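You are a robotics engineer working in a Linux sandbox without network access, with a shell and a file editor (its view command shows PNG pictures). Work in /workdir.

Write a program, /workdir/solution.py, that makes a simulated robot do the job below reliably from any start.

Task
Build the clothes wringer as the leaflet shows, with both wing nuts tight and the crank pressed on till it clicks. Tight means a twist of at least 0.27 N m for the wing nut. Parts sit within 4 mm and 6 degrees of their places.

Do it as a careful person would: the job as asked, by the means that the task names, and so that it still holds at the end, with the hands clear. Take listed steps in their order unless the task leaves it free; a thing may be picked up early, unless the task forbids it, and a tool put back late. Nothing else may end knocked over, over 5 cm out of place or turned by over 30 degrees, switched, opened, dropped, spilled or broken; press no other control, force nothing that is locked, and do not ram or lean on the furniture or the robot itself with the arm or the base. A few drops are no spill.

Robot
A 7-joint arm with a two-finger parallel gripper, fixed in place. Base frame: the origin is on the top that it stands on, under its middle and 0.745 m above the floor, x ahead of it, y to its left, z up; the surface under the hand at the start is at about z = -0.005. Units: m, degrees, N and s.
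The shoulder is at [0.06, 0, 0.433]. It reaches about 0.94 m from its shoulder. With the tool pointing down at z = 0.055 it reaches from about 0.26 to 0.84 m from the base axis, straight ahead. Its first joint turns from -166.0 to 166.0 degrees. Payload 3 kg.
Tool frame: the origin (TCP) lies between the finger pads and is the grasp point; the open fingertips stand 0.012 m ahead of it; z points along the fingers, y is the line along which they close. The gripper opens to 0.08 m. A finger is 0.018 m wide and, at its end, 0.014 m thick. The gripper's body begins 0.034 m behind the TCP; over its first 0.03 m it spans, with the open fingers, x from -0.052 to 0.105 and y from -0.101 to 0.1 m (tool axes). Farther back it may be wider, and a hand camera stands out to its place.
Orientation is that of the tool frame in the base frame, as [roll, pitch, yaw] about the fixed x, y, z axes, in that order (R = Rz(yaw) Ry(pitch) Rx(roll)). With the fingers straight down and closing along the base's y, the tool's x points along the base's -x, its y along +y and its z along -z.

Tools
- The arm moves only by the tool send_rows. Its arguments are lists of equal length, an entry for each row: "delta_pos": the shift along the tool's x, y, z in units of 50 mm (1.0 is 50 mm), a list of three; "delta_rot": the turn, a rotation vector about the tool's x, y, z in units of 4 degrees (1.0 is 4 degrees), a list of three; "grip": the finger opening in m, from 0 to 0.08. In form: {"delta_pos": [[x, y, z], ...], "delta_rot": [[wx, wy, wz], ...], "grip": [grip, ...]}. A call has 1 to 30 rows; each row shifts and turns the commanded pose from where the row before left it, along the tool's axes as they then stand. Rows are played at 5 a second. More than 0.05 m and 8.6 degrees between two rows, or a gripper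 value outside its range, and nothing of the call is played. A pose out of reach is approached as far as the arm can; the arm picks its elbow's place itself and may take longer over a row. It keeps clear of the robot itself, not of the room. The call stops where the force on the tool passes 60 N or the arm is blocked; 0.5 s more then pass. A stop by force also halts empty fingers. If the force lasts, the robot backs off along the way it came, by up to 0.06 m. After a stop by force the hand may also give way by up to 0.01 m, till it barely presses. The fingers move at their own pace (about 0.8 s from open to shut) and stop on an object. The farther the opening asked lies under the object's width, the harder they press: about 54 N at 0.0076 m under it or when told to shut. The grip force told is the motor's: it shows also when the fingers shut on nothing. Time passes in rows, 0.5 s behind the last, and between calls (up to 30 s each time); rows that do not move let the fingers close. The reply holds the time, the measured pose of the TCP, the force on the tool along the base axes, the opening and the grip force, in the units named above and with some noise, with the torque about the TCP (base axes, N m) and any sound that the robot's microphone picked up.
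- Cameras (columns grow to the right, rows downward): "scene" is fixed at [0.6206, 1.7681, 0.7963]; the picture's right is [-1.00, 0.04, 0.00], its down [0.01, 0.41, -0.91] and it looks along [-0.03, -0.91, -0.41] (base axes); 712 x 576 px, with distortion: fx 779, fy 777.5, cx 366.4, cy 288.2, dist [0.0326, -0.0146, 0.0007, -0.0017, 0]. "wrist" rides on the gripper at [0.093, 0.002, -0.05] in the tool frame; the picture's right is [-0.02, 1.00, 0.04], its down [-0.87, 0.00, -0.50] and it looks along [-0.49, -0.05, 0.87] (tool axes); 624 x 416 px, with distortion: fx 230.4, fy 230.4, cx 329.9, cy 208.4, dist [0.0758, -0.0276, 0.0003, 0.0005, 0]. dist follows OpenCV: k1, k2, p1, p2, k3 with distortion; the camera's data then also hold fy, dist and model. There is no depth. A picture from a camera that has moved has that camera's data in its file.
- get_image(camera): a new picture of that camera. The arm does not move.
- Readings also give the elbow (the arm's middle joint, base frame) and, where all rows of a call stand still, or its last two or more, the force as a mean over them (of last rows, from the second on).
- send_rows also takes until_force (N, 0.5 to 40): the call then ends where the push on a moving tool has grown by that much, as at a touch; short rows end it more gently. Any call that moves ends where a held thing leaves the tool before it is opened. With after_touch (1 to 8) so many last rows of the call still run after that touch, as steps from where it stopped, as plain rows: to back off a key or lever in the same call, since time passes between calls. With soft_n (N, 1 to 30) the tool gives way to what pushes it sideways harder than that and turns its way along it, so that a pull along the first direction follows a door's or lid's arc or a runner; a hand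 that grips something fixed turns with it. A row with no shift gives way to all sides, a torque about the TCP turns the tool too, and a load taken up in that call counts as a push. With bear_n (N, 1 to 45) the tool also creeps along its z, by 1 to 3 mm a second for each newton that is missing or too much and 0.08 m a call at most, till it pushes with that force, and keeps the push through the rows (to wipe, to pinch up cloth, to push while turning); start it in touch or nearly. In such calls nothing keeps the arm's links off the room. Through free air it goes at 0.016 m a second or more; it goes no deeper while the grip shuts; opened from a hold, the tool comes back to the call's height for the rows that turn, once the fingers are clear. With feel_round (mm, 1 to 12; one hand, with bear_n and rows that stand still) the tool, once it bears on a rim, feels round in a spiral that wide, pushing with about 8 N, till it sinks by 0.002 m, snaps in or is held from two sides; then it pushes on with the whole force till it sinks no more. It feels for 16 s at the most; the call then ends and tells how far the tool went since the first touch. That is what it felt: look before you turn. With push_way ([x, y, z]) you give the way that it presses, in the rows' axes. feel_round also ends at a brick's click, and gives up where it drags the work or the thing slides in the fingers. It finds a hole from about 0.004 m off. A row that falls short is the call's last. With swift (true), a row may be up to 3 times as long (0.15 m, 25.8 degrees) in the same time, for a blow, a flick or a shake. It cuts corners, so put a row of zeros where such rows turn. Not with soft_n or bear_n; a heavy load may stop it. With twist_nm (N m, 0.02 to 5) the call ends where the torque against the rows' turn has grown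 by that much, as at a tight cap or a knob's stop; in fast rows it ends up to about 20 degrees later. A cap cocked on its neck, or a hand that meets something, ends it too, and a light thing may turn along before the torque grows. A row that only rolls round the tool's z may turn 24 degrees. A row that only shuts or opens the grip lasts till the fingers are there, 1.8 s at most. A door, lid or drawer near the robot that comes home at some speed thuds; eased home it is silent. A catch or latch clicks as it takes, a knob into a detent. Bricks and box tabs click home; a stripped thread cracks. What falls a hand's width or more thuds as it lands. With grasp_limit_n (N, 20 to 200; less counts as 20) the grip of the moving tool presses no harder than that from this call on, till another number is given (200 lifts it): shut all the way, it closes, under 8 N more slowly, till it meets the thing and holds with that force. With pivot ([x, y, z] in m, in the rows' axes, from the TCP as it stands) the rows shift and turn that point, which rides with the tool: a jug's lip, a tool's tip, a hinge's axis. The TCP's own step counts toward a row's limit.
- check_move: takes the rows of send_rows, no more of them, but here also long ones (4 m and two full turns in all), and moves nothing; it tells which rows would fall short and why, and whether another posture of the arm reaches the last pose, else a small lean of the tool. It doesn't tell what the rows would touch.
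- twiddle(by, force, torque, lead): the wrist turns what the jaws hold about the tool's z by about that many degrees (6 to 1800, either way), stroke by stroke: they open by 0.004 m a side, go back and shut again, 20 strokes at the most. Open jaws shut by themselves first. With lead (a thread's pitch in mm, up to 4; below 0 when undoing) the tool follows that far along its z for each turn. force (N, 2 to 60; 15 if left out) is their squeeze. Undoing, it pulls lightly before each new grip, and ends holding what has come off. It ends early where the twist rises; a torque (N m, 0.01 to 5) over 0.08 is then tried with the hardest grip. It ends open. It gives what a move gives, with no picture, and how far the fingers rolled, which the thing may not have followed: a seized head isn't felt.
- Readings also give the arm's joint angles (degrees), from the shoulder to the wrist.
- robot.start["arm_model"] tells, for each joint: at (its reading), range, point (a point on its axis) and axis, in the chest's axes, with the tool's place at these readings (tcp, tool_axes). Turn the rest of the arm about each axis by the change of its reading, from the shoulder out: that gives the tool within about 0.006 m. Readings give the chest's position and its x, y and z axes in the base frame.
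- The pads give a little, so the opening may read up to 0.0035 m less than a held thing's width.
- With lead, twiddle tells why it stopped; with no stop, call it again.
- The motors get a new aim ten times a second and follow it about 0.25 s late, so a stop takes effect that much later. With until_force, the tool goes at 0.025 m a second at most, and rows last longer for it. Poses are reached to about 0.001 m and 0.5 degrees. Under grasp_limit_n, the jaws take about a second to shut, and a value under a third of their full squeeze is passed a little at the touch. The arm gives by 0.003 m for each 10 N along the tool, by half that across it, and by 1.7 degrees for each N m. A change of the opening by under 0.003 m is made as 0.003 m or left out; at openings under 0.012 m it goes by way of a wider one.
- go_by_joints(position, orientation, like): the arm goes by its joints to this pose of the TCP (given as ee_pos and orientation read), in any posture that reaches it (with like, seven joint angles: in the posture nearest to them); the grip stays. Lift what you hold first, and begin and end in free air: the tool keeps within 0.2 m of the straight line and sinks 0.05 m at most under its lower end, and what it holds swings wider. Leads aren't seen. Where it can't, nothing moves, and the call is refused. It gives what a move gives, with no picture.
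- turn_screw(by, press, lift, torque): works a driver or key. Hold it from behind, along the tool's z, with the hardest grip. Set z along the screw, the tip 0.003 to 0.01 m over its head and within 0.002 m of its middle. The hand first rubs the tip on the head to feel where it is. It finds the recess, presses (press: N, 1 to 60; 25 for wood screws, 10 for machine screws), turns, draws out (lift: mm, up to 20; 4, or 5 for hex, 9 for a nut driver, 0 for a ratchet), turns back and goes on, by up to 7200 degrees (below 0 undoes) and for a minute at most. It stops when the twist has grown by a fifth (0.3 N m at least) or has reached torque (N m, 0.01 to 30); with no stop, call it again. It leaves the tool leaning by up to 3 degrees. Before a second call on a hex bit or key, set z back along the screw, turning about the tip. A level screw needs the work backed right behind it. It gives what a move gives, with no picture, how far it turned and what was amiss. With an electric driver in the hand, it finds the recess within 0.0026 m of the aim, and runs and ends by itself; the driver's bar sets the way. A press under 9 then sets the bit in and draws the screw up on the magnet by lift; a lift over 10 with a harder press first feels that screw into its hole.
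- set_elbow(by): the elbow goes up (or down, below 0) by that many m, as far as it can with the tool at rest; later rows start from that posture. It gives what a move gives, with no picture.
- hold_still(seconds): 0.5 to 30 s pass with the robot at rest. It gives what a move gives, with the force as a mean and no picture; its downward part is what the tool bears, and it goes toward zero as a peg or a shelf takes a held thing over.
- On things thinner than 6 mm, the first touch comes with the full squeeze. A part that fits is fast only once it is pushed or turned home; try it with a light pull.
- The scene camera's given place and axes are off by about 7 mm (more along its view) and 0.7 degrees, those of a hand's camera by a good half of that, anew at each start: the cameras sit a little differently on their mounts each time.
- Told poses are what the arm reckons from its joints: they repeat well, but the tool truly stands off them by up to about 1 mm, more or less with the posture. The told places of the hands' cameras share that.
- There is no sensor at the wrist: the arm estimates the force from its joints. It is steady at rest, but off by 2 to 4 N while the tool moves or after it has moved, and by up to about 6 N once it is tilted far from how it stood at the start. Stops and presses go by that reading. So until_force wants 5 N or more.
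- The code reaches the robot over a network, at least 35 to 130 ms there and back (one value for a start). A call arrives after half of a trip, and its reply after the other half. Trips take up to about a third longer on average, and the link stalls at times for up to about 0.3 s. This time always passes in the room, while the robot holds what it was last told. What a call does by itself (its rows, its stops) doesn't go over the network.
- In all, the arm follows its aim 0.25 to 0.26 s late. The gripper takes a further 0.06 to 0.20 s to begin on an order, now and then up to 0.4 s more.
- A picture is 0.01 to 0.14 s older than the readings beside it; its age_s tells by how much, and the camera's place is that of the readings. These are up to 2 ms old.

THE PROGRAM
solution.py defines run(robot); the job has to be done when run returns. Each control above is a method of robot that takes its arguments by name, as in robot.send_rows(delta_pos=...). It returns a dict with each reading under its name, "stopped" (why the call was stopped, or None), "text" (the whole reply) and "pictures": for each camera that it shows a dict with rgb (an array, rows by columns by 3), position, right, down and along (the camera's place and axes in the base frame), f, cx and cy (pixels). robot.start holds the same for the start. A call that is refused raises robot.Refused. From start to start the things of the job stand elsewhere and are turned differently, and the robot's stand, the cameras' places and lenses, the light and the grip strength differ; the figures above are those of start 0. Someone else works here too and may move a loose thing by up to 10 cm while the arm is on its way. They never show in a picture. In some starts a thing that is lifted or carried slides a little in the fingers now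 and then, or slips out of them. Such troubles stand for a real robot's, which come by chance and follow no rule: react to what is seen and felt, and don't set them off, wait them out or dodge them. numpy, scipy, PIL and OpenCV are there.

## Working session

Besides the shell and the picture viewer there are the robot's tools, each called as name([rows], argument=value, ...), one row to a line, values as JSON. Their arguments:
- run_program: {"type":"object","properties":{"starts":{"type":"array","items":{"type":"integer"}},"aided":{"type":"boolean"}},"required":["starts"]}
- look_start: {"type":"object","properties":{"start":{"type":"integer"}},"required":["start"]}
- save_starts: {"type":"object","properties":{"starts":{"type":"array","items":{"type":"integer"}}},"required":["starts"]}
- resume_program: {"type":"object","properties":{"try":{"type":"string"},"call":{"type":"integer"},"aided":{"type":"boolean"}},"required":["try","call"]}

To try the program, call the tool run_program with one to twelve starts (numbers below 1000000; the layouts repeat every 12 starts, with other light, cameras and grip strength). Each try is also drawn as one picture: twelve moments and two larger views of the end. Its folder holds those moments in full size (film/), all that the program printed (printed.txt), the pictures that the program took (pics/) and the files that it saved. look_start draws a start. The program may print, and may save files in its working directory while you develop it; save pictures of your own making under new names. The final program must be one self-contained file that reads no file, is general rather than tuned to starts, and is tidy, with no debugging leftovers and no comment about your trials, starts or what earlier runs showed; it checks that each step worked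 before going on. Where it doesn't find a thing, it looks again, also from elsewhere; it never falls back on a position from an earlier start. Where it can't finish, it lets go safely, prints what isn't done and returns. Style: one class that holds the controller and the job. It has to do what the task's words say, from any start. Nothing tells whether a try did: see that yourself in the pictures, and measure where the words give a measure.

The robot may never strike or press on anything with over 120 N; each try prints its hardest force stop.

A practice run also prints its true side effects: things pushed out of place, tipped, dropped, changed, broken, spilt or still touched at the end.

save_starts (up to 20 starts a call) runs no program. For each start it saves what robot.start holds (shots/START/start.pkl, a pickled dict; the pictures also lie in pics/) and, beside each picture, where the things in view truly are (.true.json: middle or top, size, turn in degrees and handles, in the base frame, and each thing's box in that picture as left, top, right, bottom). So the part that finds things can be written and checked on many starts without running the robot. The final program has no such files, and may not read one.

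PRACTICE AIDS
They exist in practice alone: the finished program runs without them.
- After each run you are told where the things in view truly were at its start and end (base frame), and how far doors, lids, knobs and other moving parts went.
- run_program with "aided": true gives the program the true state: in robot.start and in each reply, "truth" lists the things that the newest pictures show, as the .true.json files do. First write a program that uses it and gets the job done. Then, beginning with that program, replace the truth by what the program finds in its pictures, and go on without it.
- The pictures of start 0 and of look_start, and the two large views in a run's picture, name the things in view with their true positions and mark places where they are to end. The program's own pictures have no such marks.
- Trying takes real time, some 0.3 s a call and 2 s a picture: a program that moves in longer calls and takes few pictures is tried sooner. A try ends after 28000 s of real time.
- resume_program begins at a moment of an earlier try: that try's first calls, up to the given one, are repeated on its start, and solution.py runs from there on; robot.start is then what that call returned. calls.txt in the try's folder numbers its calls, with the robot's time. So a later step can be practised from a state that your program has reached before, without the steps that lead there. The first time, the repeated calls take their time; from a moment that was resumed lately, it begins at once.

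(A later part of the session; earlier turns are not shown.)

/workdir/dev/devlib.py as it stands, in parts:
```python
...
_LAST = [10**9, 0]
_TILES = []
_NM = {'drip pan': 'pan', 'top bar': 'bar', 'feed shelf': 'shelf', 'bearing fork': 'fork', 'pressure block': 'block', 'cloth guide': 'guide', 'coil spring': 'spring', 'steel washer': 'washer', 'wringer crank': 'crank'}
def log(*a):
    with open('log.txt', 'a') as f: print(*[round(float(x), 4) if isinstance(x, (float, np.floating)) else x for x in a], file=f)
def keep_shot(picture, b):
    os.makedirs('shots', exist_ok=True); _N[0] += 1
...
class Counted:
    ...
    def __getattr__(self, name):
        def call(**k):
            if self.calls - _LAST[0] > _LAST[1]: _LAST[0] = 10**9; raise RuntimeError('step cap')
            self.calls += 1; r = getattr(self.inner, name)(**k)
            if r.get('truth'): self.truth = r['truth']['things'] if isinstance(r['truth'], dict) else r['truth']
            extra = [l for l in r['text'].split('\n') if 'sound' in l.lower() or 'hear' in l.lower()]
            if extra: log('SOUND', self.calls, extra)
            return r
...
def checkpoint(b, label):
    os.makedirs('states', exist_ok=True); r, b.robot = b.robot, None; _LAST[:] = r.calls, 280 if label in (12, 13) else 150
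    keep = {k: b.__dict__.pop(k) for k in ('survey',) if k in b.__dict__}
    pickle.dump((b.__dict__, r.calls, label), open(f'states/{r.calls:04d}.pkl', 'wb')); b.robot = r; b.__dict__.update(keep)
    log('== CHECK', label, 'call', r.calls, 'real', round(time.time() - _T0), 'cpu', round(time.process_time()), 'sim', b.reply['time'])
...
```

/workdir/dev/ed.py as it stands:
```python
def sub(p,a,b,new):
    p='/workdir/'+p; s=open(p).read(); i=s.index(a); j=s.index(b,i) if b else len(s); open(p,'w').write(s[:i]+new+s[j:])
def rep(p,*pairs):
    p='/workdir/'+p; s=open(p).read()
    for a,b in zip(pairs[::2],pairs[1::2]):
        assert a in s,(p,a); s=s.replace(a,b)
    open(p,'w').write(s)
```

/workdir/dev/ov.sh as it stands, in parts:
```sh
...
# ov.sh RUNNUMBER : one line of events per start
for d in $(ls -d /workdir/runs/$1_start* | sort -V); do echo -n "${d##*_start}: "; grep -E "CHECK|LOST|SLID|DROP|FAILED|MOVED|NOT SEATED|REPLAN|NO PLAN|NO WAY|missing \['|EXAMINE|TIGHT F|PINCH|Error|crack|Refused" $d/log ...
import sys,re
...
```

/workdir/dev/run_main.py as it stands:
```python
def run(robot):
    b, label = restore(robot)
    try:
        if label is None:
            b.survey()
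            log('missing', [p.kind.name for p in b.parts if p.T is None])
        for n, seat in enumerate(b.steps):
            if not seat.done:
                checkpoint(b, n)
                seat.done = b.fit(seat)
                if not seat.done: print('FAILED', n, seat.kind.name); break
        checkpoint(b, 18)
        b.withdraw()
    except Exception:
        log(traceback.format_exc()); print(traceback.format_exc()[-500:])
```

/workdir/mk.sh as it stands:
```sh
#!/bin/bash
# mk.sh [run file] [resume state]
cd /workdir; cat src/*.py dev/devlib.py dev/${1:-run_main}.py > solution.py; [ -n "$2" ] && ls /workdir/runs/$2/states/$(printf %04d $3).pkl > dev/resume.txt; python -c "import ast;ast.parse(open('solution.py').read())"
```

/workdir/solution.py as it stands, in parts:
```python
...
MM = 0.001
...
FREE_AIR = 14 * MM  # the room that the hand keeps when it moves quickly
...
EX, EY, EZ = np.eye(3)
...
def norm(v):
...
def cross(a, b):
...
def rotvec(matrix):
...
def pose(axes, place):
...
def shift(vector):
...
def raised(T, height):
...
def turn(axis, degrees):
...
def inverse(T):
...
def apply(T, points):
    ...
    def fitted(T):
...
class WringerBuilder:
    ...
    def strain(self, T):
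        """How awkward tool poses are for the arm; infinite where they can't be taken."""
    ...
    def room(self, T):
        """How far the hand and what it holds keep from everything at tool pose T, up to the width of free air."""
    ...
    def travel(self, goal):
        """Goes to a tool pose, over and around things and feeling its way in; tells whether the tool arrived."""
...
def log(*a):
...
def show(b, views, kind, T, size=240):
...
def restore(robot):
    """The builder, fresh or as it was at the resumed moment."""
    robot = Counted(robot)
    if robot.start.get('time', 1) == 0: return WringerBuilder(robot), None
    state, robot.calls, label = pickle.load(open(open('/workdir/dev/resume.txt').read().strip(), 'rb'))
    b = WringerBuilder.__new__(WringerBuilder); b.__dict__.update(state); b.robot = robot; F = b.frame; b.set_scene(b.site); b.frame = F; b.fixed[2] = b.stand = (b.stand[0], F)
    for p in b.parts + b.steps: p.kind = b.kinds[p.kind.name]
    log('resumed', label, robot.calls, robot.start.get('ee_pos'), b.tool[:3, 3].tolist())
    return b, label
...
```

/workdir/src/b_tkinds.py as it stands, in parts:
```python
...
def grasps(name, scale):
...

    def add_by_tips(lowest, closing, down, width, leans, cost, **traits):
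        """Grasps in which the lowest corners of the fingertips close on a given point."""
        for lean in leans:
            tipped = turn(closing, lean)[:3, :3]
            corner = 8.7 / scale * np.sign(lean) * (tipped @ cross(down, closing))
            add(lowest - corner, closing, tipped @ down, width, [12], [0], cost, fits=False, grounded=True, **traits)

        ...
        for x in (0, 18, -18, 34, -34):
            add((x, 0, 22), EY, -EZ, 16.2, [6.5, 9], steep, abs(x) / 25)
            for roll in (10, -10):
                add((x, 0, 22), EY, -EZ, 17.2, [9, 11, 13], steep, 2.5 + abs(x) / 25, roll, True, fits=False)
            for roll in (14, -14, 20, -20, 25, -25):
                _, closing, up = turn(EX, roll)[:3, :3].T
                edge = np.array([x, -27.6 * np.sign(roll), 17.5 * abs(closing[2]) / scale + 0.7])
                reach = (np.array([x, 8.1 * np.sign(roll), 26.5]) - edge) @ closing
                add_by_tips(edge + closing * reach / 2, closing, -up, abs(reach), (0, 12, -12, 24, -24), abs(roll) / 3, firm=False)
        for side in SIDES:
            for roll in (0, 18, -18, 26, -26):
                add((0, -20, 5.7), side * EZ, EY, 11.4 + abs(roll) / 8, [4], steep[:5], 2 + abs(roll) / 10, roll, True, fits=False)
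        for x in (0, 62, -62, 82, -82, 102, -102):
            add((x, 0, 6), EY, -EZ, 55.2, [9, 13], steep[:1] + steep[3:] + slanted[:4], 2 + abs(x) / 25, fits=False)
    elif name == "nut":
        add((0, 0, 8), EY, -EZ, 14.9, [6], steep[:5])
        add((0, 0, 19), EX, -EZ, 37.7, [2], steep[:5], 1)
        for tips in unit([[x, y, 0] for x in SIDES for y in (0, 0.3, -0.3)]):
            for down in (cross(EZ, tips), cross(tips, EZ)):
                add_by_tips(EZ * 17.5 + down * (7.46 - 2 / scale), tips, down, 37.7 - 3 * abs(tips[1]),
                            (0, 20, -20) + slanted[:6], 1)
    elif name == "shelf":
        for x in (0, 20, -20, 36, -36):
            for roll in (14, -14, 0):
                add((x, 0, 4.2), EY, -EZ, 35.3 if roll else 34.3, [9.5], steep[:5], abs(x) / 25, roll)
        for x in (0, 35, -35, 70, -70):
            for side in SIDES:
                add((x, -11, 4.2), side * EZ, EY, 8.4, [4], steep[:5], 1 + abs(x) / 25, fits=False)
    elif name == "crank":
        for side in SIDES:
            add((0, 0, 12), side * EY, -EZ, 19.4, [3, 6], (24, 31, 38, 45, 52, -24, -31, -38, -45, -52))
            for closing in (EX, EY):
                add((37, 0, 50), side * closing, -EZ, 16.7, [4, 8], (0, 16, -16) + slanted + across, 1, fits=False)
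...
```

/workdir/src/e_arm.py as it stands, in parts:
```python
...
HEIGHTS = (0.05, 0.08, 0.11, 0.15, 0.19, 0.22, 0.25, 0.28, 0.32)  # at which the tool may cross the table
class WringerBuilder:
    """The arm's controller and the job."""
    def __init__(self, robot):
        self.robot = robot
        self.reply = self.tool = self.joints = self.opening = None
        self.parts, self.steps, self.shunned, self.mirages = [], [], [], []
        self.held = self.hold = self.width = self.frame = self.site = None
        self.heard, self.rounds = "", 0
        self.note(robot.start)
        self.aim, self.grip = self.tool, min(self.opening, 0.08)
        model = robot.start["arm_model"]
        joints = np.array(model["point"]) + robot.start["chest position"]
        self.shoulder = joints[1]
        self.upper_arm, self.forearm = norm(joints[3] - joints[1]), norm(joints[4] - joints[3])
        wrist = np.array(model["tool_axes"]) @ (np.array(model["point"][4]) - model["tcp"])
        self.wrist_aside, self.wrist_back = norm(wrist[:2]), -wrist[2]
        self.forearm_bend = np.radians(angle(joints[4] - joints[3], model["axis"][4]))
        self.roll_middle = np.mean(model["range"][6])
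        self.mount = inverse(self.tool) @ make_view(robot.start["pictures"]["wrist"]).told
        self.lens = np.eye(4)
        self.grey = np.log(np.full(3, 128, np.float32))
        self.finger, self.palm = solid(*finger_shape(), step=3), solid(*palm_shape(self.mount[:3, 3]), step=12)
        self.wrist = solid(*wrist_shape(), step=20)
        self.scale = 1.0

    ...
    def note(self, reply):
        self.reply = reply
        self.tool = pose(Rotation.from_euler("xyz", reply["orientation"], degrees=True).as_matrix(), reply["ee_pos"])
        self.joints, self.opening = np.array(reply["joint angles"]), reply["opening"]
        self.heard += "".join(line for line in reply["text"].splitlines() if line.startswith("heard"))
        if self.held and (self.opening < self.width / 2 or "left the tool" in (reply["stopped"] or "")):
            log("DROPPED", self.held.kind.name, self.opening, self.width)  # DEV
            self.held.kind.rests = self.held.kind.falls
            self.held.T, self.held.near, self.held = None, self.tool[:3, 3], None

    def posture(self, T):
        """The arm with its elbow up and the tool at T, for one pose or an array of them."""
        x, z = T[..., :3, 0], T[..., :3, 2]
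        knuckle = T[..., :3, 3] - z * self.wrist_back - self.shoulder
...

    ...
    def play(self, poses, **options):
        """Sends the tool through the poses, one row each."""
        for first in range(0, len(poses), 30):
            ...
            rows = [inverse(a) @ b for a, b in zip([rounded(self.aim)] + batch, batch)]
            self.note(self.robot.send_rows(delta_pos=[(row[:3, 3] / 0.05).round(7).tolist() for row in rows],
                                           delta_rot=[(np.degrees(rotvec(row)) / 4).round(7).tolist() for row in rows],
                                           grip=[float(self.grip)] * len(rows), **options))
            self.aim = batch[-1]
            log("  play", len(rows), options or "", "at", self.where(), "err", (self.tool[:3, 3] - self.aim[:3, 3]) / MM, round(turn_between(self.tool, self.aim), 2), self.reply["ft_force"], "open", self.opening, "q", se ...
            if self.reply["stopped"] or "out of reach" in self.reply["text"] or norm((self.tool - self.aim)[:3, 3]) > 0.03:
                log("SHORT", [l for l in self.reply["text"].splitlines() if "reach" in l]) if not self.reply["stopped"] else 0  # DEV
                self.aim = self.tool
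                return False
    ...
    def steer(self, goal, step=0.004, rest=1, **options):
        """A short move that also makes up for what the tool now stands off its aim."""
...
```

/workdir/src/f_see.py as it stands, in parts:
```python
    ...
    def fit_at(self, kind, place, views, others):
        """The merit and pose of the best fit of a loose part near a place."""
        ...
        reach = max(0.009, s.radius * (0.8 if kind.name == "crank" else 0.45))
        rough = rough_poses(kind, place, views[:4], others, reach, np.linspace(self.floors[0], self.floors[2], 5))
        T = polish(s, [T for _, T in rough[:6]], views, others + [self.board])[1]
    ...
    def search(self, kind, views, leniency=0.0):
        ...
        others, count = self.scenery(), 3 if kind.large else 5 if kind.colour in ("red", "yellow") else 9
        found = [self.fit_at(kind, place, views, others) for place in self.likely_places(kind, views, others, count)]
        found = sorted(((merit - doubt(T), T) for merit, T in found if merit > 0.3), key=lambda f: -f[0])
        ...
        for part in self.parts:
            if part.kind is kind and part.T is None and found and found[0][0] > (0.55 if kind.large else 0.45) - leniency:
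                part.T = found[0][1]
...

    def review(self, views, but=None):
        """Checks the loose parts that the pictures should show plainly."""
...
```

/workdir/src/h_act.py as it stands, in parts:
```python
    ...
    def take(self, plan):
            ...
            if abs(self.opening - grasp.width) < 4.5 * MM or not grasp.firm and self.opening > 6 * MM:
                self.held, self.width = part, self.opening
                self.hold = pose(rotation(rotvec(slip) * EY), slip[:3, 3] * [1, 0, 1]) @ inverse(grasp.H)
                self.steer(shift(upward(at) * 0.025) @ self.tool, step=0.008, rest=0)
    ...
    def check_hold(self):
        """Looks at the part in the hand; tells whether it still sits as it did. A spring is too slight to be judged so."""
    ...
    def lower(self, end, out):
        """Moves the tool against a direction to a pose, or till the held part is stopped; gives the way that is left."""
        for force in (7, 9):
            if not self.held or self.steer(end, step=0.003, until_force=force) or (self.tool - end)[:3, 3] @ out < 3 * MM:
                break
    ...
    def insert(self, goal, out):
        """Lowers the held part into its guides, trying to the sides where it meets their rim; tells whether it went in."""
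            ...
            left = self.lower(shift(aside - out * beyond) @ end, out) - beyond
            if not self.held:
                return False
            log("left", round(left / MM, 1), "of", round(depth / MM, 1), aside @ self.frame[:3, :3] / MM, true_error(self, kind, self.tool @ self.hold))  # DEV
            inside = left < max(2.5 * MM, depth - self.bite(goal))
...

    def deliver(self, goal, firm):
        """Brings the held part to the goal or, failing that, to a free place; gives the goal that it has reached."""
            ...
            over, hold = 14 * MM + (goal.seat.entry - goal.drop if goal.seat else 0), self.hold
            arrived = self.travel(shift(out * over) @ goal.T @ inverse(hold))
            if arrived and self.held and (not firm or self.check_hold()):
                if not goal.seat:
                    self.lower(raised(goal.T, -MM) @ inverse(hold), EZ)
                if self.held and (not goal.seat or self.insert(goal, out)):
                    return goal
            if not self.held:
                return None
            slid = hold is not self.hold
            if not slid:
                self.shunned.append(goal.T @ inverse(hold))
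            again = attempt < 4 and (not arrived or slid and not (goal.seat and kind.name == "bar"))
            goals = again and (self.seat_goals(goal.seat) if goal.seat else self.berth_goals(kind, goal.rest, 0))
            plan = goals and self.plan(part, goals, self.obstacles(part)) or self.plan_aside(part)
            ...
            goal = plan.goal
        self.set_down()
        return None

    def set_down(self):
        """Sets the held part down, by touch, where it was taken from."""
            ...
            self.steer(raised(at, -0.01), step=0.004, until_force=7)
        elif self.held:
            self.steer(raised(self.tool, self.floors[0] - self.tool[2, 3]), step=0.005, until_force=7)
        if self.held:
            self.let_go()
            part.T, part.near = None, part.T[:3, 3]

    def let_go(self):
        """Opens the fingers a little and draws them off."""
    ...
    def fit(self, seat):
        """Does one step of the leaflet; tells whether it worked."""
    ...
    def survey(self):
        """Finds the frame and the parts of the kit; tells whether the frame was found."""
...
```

```bash
cd /workdir && bash dev/ov.sh 025 && python dev/sl.py "02[345]" && python dev/nu.py "02[45]"; ls runs/025_start24 runs/025_start24/film | head -40
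```

```text
24: [3@88] RFFT [9@211] pinch-bar DROP-bar pinch-bar [13@435] EXAMINE nut 3 pinch-nut [15@606] SLID RTTT [18@701] 
25: [0@27] SLID RTTT [1@52] SLID RTTT [6@152] SLID RTTT [12@263] LOST nut [17@560] SLID RTTF [18@615] 
26: [2@69] RFFF SLID RTTF [6@185] SLID RTTT [9@240] pinch-bar DROP-bar SLID RTTF [12@360] TF LOST nut [13@493] EXAMINE nut 3 pinch-nut DROP-nut DROP-nut DROP-nut [15@735] DROP-guide [17@798] EXAMINE crank 3 [18@857] 
27: [9@200] pinch-bar [13@396] EXAMINE nut 3 pinch-nut [17@607] EXAMINE crank 3 pinch-crank LOST crank [18@680] 
28: [9@196] pinch-bar [18@680] 
29: [18@589] 
30: [12@285] EXAMINE nut 3 EXAMINE nut 3 [13@427] EXAMINE nut 3 pinch-nut [15@604] SLID RTTT SLID RTTT SLID RTTF SLID RTTF [17@669] SLID RTTF [18@725] 
31: [1@49] SLID RTTT [2@73] EXAMINE fork 3 pinch-fork [9@263] pinch-bar TF pinch-bar SLID RTTF SLID RTTF [12@368] SLID RTTF [17@705] SLID RTTF [18@759] 
32: [4@106] SLID RTTT [9@199] SLID RTTF [13@422] EXAMINE nut 3 pinch-nut [14@565] DROP-shelf NO PLAN shelf NO PLAN shelf EXAMINE shelf 3 LOST shelf NO PLAN shelf EXAMINE shelf 3     if self.calls - _LAST[0] > _LAST[1]: _LAST[0] = 10**9; raise RuntimeError('step cap') RuntimeError: step cap 
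33: [9@197] pinch-bar DROP-bar SLID RTTF [13@406] DROP-nut [18@642] 
34: [18@25] 
35: [0@29] SLID RTTF [6@168] EXAMINE block 3 pinch-block [7@209] LOST spring DROP-spring DROP-spring [8@275] LOST spring NO PLAN spring NO PLAN spring LOST spring LOST spring     if self.calls - _LAST[0] > _LAST[1]: _LAST[0] = 10**9; raise RuntimeError('step cap') RuntimeError: step cap 
023:0 F54 
023:2 F41 bar#12 s8.5 z-2 p-0 | DROP nut#20@0 | shelf#24 s1.7 z-2 p-0 | shelf#27 s1.6 z-1 p0 | shelf#28 s1.9 z-1 p-0 | shelf#31 s2.3 z-1 p1 | shelf#38 s1.7 z-1 p-0
023:5 F50 
023:9 F47 block#7 s6.6 z4 p-6 | bar#10 s13.6 z-2 p3 | DROP bar#10@3 | bar#11 s3.9 z5 p0 | DROP nut#17@0 | DROP nut#18@1 | DROP nut#19@0
024:0 F54 bar#11 s10.3 z0 p1 | missed bar#11 s1.3 z3 p-0 | bar#11 s2.0 z2 p-0
024:1 F31 
024:10 F55 DROP pan#1@1 | drive#5 s6.4 z4 p-1 | DROP washer#13@1 | crank#27 s4.4 z-1 p4
024:11 F62 
024:14 F35 bar#12 s8.7 z-1 p-0
024:3 F57 
024:4 F37 drive#4 s12.5 z2 p-5 | DROP spring#9@1 | DROP bar#11@1 | bar#12 s12.5 z4 p4 | DROP shelf#21@1
024:6 F39 DROP bar#11@0 | bar#12 s10.2 z-1 p2 | bar#13 s7.0 z7 p-0 | guide#23 s1.8 z-0 p3
024:7 F58 
024:8 F40 
025:24 F47 DROP bar#11(pinch)@0 | guide#22 s2.2 z1 p5
025:25 F60 pan#1 s10.3 z3 p-4 | fork#2 s4.9 z1 p-4 | block#7 s2.5 z1 p-4 | crank#22 s1.9 z-1 p-1
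025:26 F59 fork#3 s4.0 z-1 p4 | block#9 s3.6 z1 p-4 | DROP bar#12(pinch)@1 | bar#13 s1.8 z2 p-0 | DROP nut#20@1 | DROP nut#22@0 | DROP nut#23@0 | DROP guide#28@1
025:27 F33 
025:28 F46 
025:29 F64 
025:30 F43 guide#22 s1.9 z0 p2 | guide#22 s10.9 z-0 p36 | guide#22 s7.9 z2 p-24 | guide#22 s4.8 z1 p-16 | crank#25 s1.6 z-0 p-1
025:31 F44 fork#2 s7.2 z1 p-6 | bar#13 s3.1 z-2 p0 | bar#14 s5.1 z5 p0 | nut#18 s1.6 z0 p-3 | crank#28 s1.8 z-1 p-2
025:32 F31 top r#5 s4.3 z3 p-1 | bar#10 s6.8 z3 p2 | DROP shelf#20@1
025:33 F33 DROP bar#10(pinch)@0 | bar#11 s11.7 z-3 p4 | DROP nut#17@0
025:34 F0 
025:35 F57 pan#1 s9.1 z2 p-4 | DROP spring#10@1 | DROP spring#11@1
('pinch', '') 4:0 l0>0 -1.6 lie | 4:10 l20>20 -8.6 lie | 4:6 l20>20 -1.4 lie | 5:24 l0>0 -16.1 lie | 5:26 l0>0 -1.4 lie | 5:27 l0>0 -0.9 lie | 5:30 l20>20 -1.2 lie | 5:32 l20>20 -0.4 lie
('stand', 'w1 Gz14') Counter({'seat': 28})
('stand', 'w3 Gz21') Counter({'seat': 1})
('tips', 'w3 Gz13') 4:10 l20>20 -2.1 lie | 5:29 l20>20 -1.2 lie
('tips', 'w3 Gz14') 4:6 l20>53 -1.1 up | 4:6 l20>53 -1.1 up | 5:26 l20>53 -2.7 DROP | 5:26 l20>53 -2.5 DROP | 5:33 l20>53 -1.5 DROP | 5:33 l20>53 -1.9 up
('tips', 'w3 Gz17') 5:31 l0>0 -1.7 lie | 5:31 l2>2 -1.5 lie | 5:32 l2>2 -0.9 lie
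('tips', 'w3 Gz18') 5:26 l2>2 -2.1 lie | 5:27 l2>2 -1.0 lie
('tips', 'w3 Gz19') 4:1 l45>28 -0.9 up | 5:25 l45>27 -2.9 up | 5:31 l45>28 -1.3 up
('tips', 'w3 Gz20') 4:0 l45>28 -1.8 up | 4:10 l45>28 -1.7 up | 4:10 l45>28 -1.7 up | 5:24 l45>28 -1.5 up | 5:24 l45>28 -1.5 up | 5:26 l45>28 -35.3 lie | 5:26 l45>28 -1.8 DROP | 5:26 l45>28 -1.9 up | 5:27 l45>28 -1.0 up | 5:28 l45>28 -1.4 up | 5:28 l45>28 -1.4 up | 5:29 l45>28 -2.0 up | 5:30 l45>28 -1.3 up | 5:30 l45>28 -1.5 up | 5:32 l45>28 -0.9 up | 5:32 l45>28 -0.9 up | 5:33 l45>28 -0.9 up
('tips', 'w3 Gz21') 4:1 l52>29 -1.9 up | 4:4 l45>28 -1.2 up | 4:4 l45>28 -1.2 up | 5:25 l52>29 -1.9 up | 5:31 l52>29 -1.3 up
('tips', 'w3 Gz22') 4:4 l20>20 -1.2 lie | 5:26 l20>20 -2.3 lie | 5:27 l52>29 -0.8 up | 5:28 l20>20 -1.5 lie | 5:30 l20>20 -1.5 lie
runs/025_start24:
calls.txt
film
film.png
log.txt
pics
printed.txt
shots
solution.py
states
tiles

runs/025_start24/film:
00_0s.png
01_32s.png
02_109s.png
03_161s.png
04_227s.png
05_322s.png
06_456s.png
07_625s.png
08_859s.png
09_1012s.png
10_1183s.png
11_1376s.png
```

View /workdir/start0/pics/000_scene.png

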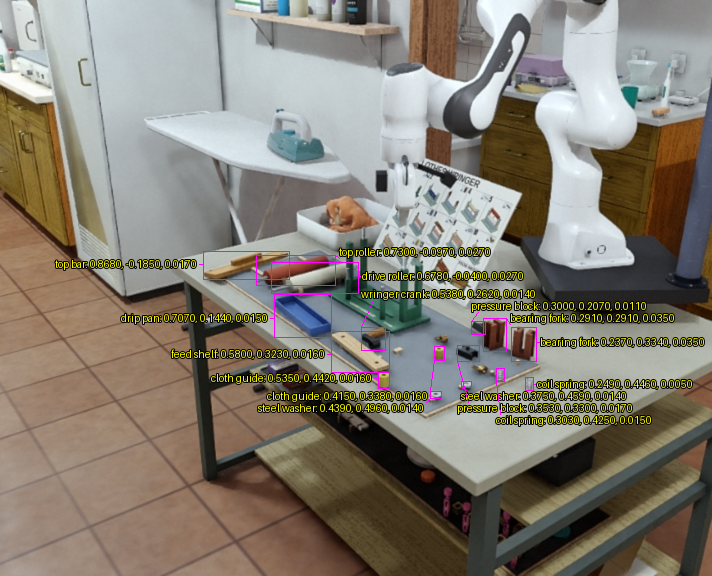

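```bash
cd /workdir && mkdir -p bak && cp -r src bak/src_028 && cat > dev/e1.py <<'EOF'
import sys; sys.path.insert(0,'/workdir/dev')
from ed import *
rep('src/b_tkinds.py',
'''    def add_by_tips(lowest, closing, down, width, leans, cost, **traits):
        """Grasps in which the lowest corners of the fingertips close on a given point."""
        for lean in leans:
            tipped = turn(closing, lean)[:3, :3]
            corner = 8.7 / scale * np.sign(lean) * (tipped @ cross(down, closing))
''','''    def add_by_tips(point, under, closing, down, width, leans, cost, **traits):
        """Grasps in which the pads close on a given point with their lowest corners so far under it."""
        for lean in leans:
            tipped, level = turn(closing, lean)[:3, :3], cross(down, closing)
            lowest = point + under * (down + (level / np.tan(np.radians(2 * lean)) if lean else 0))
            corner = 8.7 / scale * np.sign(lean) * (tipped @ level)
''',
'''                add_by_tips(edge + closing * reach / 2, closing, -up, abs(reach), (0, 12, -12, 24, -24), abs(roll) / 3, firm=False)''',
'''                add_by_tips(edge + closing * reach / 2, 0, closing, -up, abs(reach), (0, 12, -12, 24, -24), abs(roll) / 3,
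                            firm=False)''',
'''                add_by_tips(EZ * 17.5 + down * (7.46 - 2 / scale), tips, down, 37.7 - 3 * abs(tips[1]),
                            (0, 20, -20) + slanted[:6], 1)''',
'''                add_by_tips(EZ * 18, 7.46 - 2 / scale, tips, down, 37.7 - 3 * abs(tips[1]), (0, 20, -20) + slanted[:6], 1)''',
'''35.3 if roll else 34.3, [9.5], steep[:5]''','''35.3 if roll else 34.3, [7.5, 9.5], steep[:5]''')

sub('src/e_arm.py','        if self.held and (self.opening < self.width / 2','    def posture','''
    def grip_holds(self):
        """Tells whether the fingers hold their part as they did; if not, notes whether it has fallen or only turned."""
        if abs(self.opening - self.width) < min(4 * MM, self.width / 2) and "left the tool" not in (self.reply["stopped"] or ""):
            return True
        self.note(self.robot.hold_still(seconds=1.0))
        log("DROPPED" if self.opening < 0.7 * MM else "ASKEW", self.held.kind.name, self.opening, self.width)  # DEV
        self.width, self.askew = self.opening, True
        if self.opening < 0.7 * MM:
            self.lose_fallen(self.held)
            self.held = None
        return False

''')
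rep('src/e_arm.py',
'''        self.heard, self.rounds = "", 0
''','''        self.heard, self.rounds, self.askew = "", 0, False
''',
'''            self.note(self.robot.send_rows(delta_pos=[(row[:3, 3] / 0.05).round(7).tolist() for row in rows],
                                           delta_rot=[(np.degrees(rotvec(row)) / 4).round(7).tolist() for row in rows],
                                           grip=[float(self.grip)] * len(rows), **options))
''','''            try:
                self.note(self.robot.send_rows(delta_pos=[(row[:3, 3] / 0.05).round(7).tolist() for row in rows],
                                               delta_rot=[(np.degrees(rotvec(row)) / 4).round(7).tolist() for row in rows],
                                               grip=[float(self.grip)] * len(rows), **options))
            except self.robot.Refused:
                log("Refused", traceback.format_exc()[-300:])  # DEV
                return False
''',
'''            if self.reply["stopped"] or "out of reach" in self.reply["text"] or norm((self.tool - self.aim)[:3, 3]) > 0.03:
                log("SHORT", [l for l in self.reply["text"].splitlines() if "reach" in l]) if not self.reply["stopped"] else 0  # DEV
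''','''            short = self.reply["stopped"] or "out of reach" in self.reply["text"] or norm((self.tool - self.aim)[:3, 3]) > 0.03
            log("SHORT", [l for l in self.reply["text"].splitlines() if "reach" in l]) if short and not self.reply["stopped"] else 0  # DEV
            if self.held and not self.grip_holds() or short:
''',
'''        """Sends the tool through the poses, one row each."""''','''        """Sends the tool through the poses, one row each; tells whether all of them were played without mishap."""''')

rep('src/f_see.py',
'''    def review(self, views, but=None):''','''    def lose_fallen(self, part):
        """Notes that a part has left the hand anyhow and may lie on any of its sides."""
        part.kind.rests = part.kind.falls
        part.T, part.near = None, self.tool[:3, 3]

    def review(self, views, but=None):''',
'''np.linspace(self.floors[0], self.floors[2], 5))''','''np.linspace(0, 22 * MM, 6) + self.floors[0])''',
'''found[0][0] > (0.55 if kind.large else 0.45) - leniency:''','''found[0][0] > enough:''',
'''        found = [self.fit_at(kind, place, views, others) for place in self.likely''','''        enough = (0.55 if kind.large else 0.45) - min(leniency, 0.2)
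        found = [self.fit_at(kind, place, views, others) for place in self.likely''')

rep('src/h_act.py',
'''                self.held, self.width = part, self.opening
''','''                self.held, self.width, self.askew = part, self.opening, False
''',
'''    def deliver(self, goal, firm):''','''    def carry(self, goal):
        """Takes the held part to a tool pose; a small one goes round the front of the frame rather than across it."""
        x, y, _ = apply(inverse(self.frame), np.linspace(self.tool[:3, 3], goal[:3, 3])).T
        across = np.mean((np.abs(x) < 0.14) & (y > -0.085) & (y < 0.06)) * np.hypot(np.ptp(x), np.ptp(y))
        for along in np.clip(x[[0, -1]], -0.18, 0.18) if across > 0.12 and not self.held.kind.large else ():
            stops = (pose(goal[:3, :3], np.r_[apply(self.frame, [along, -0.14, 0])[:2], z]) for z in HEIGHTS[2:])
            stop = next((T for T in stops if self.strain(T) < 9 and self.room(T) >= FREE_AIR), None)
            if stop is None or not self.travel(stop):
                break
        return not self.askew and self.travel(goal)

    def deliver(self, goal, firm):''',
'''            arrived = self.travel(shift(out * over) @ goal.T @ inverse(hold))
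            if arrived and self.held and (not firm or self.check_hold()):
                if not goal.seat:
                    self.lower(raised(goal.T, -MM) @ inverse(hold), EZ)
                if self.held and (not goal.seat or self.insert(goal, out)):
                    return goal
            if not self.held:
                return None
            slid = hold is not self.hold
            if not slid:
                self.shunned.append(goal.T @ inverse(hold))
            again = attempt < 4 and (not arrived or slid and not (goal.seat and kind.name == "bar"))
''','''            arrived = not self.askew and self.carry(shift(out * over) @ goal.T @ inverse(hold)) and not self.askew
            if arrived and (not firm or self.check_hold()):
                if not goal.seat:
                    self.lower(raised(goal.T, -MM) @ inverse(hold), EZ)
                if (not goal.seat or self.insert(goal, out)) and not self.askew:
                    return goal
            if not self.held or self.askew and not goal.seat:
                break
            slid = hold is not self.hold
            if not slid and not self.askew:
                self.shunned.append(goal.T @ inverse(hold))
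            again = attempt < 4 and not self.askew and (not arrived or slid and not (goal.seat and kind.name == "bar"))
''',
'''        self.set_down()
        return None
''','''        if self.held:
            self.set_down([] if goal.seat else [goal.T])
        return None
''',
'''            if not self.held or self.steer(end, step=0.003''','''            if not self.held or self.steer(end, step=0.003''',
'''            if not self.held:
                return False
            log("left"''','''            if self.askew:
                return False
            log("left"''')
sub('src/h_act.py','    def set_down(self):','    def let_go','''    def set_down(self, places=()):
        """Sets the held part down by touch, at one of the poses or else where it was taken from."""
        part = self.held
        for T in [raised(P @ inverse(self.hold), up) for P in [*places, part.T] for up in (0.04, 0.08)]:
            if not self.held or self.travel(T):
                break
        self.lower(raised(self.tool, self.floors[0] - self.tool[2, 3]), EZ)
        if self.held:
            self.let_go()
            self.lose_fallen(part)

''')
s=open('/workdir/src/h_act.py').read()
s+='''
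    def build(self):
        """Does the leaflet's steps in their order, as far as they work."""
        if self.survey():
            for seat in self.steps:
                seat.done = self.fit(seat)
                if not seat.done:
                    break

    def report(self):
        """Prints how far the job has come."""
        left = [seat.kind.name for seat in self.steps if not seat.done]
        if not self.steps:
            print("Not done: the wringer's frame wasn't found, so nothing is fitted.")
        elif left:
            print("Not done: still to be fitted are", ", ".join(left))
        else:
            print("The wringer is built: both wing nuts are tight and the crank has clicked on.")
'''
open('/workdir/src/h_act.py','w').write(s)
EOF
python dev/e1.py && cat > dev/final_run.py <<'EOF'


def run(robot):
    builder = WringerBuilder(robot)
    for stage in (builder.build, builder.withdraw):
        try:
            stage()
        except Exception as error:
            print(f"Stopped by {error!r}")
    builder.report()
EOF
cat > final.sh <<'EOF'
#!/bin/bash
cd /workdir; cat src/*.py dev/final_run.py | grep -v '# DEV$' > solution.py; python -c "import ast;ast.parse(open('solution.py').read())"; grep -n "log(\"\|DEV\|show(" solution.py; wc -l solution.py; awk 'length>130' solution.py | wc -l
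EOF
chmod +x final.sh; ./final.sh; grep -h "took washer" runs/02[345]_*/log.txt | awk '{print $5}' | sort -n | tr '\n' ' '; sed -i 's/LOST|SLID/LOST|ASKEW|SHORT|INJECT|SLID/; s/s\/DROPPED/s\/ASKEW \\([a-z]*\\).*\/ASKEW-\\1\/; s\/SHORT.*\/SHORT\/; s\/DROPPED/' dev/ov.sh; cat dev/ov.sh | head -3
```

```text
1851 solution.py
8
18.4 18.6 18.6 18.7 18.7 18.7 18.8 18.9 19.0 19.0 19.0 19.0 19.0 19.0 19.1 19.1 19.1 19.1 19.1 19.1 19.1 19.3 19.3 19.4 19.4 19.5 19.6 19.7 19.7 19.8 19.8 20.0 20.0 20.2 20.4 20.5 20.7 20.9 #!/bin/bash
# ov.sh RUNNUMBER : one line of events per start
for d in $(ls -d /workdir/runs/$1_start* | sort -V); do echo -n "${d##*_start}: "; grep -E "CHECK|LOST|ASKEW|SHORT|INJECT|SLID|DROP|FAILED|MOVED|NOT SEATED|REPLAN|NO PLAN|NO WAY|missing \['|EXAMINE|TIGHT F|PINCH|Error|crack|Refused" $d/log.txt | sed 's/== CHECK \([0-9]*\) call \([0-9]*\) real \([0-9]*\).*/[\1@\2]/; s/^plan \([a-z]*\).*PINCH/pinch-\1/; s/ASKEW \([a-z]*\).*/ASKEW-\1/; s/SHORT.*/SHORT/; s/DROPPED \([a-z]*\).*/DROP-\1/; s/REPLAN \(.\)[a-z]* \(.\)[a-z]* \(.\).*/R\1\2\3/; s/TAKE FAILED/TF/' | tr '\n' ' ' | python -c "
```

```bash
cd /workdir && cat > dev/e1.py <<'EOF'
import sys; sys.path.insert(0,'/workdir/dev')
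from ed import *
rep('dev/devlib.py',
'''            self.calls += 1; r = getattr(self.inner, name)(**k)
''','''            b = _B[0]; drop = False
            if _INJECT[0] and name == 'send_rows' and b and b.held and set(k) == {'delta_pos', 'delta_rot', 'grip'} and np.abs(k['delta_pos']).max() > 0.3:
                if not hasattr(b.held, 'fate'): b.held.fate = _RNG[0].uniform(0.04, 0.4) if _RNG[0].random() < _INJECT[0] else 1e9
                way = np.cumsum(np.linalg.norm(k['delta_pos'], axis=1) * 0.05)
                if way[-1] > b.held.fate:
                    n = int(np.argmax(way > b.held.fate)) + 1; drop = True; b.held.fate = 1e9
                    k = {a: list(v[:n]) for a, v in k.items()}; k['grip'][-1] = min(0.08, b.opening + 0.012)
                else: b.held.fate -= way[-1]
            self.calls += 1; r = getattr(self.inner, name)(**k)
            if drop:
                self.calls += 1; r = dict(self.inner.send_rows(delta_pos=[[0, 0, 0]] * 4, delta_rot=[[0, 0, 0]] * 4, grip=k['grip'][-1:] * 2 + [0, 0])); r['stopped'] = 'left the tool'
                log('INJECT', (apply(inverse(b.frame), r['ee_pos']) / MM).astype(int).tolist())
''',
'''_TILES = []
''','''_TILES = []
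_B = [None]
_INJECT = [0]
_RNG = [None]
''',
'''    os.makedirs('states', exist_ok=True); r, b.robot''','''    _B[0] = b; _RNG[0] = _RNG[0] or np.random.default_rng(int(abs(b.site[0, 3]) * 1e6))
    os.makedirs('states', exist_ok=True); r, b.robot''',
'280 if label in (12, 13) else 150','330 if label in (12, 13) else 220')
open('/workdir/dev/run_drop.py','w').write('_INJECT[0] = 0.3\n'+open('/workdir/dev/run_main.py').read())
EOF
python dev/e1.py && ./mk.sh run_drop && cat dev/t_plan.py | head -30
```

```text
from L import *
def desc(b,T):
    return f"l{angle(T[:3,2],-EZ):.0f} h{(b.lean_and_heading(T)[1]-np.degrees(np.arctan2(b.frame[1,0],b.frame[0,0])))%360:.0f}"
def diag(b,p,seat):
    th=b.obstacles(p); f=lambda T,g,m: np.isfinite(b.strain(T@g.G)) and np.isfinite(b.crowding(T@g.G,g.width+m,th))
    A={i for i,g in enumerate(p.kind.grasps) if any(f(T,g,.006) for T in lookalikes(p.kind,p.T))}
    B={i for i,g in enumerate(p.kind.grasps) if g.fits and any(f(o.T,g,.005) for o in b.seat_goals(seat)[::-1])}
    print('   ',p.kind.name,apply(inverse(b.frame),p.T[:3,3])/MM,'down',-p.T[2,:3],'zdir',p.T[:3,2]@b.frame[:3,:3],'picks',len(A),'goals',len(B),'berths',len(b.berths(p,th)))
    if not A: whypick(b,p,5)
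if __name__=='__main__':
  for k in map(int,sys.argv[1:]):
    b,V=builder7(k); t0=time.process_time(); line=''
    b.parts=[Record(kind=b.kinds[n],T=T,seat=None) for n,T in pickle.load(open(f'dev/fit1_{k}.pkl','rb'))[1]]
    for seat in b.seats():
        seat.name=seat.kind.name; q=b.plan_next(seat)
        if q: p=q.part; line+=f"{seat.name[:5]}{'*'*(q.moves-1)} {q.cost:.0f} {desc(b,q.T@q.grasp.G).split()[0]}>{desc(b,q.goal.T@q.grasp.G)} d{q.goal.drop/MM:.0f} w{q.grasp.width/MM:.0f}{'' if q.grasp.firm else ' PINCH'} t{angle(q.goal.T[:3,2],EZ):.0f}| "*bool(q.cost>13.5 or not q.goal.seat)
        if not q or p.kind.name!=seat.name:
            p=[p for p in b.parts if p.kind.name==seat.name and not p.seat][0]; line+=seat.name.upper()+'?'*(p.T is None)+'| '
            if p.T is not None: diag(b,p,seat)
        p.seat=seat; p.T=seat.T if seat.name!='nut' else raised(seat.T,-.0063)
    print(k,round(time.process_time()-t0),line.replace(' r0','').replace(' t0','').replace(' d0',''))
```

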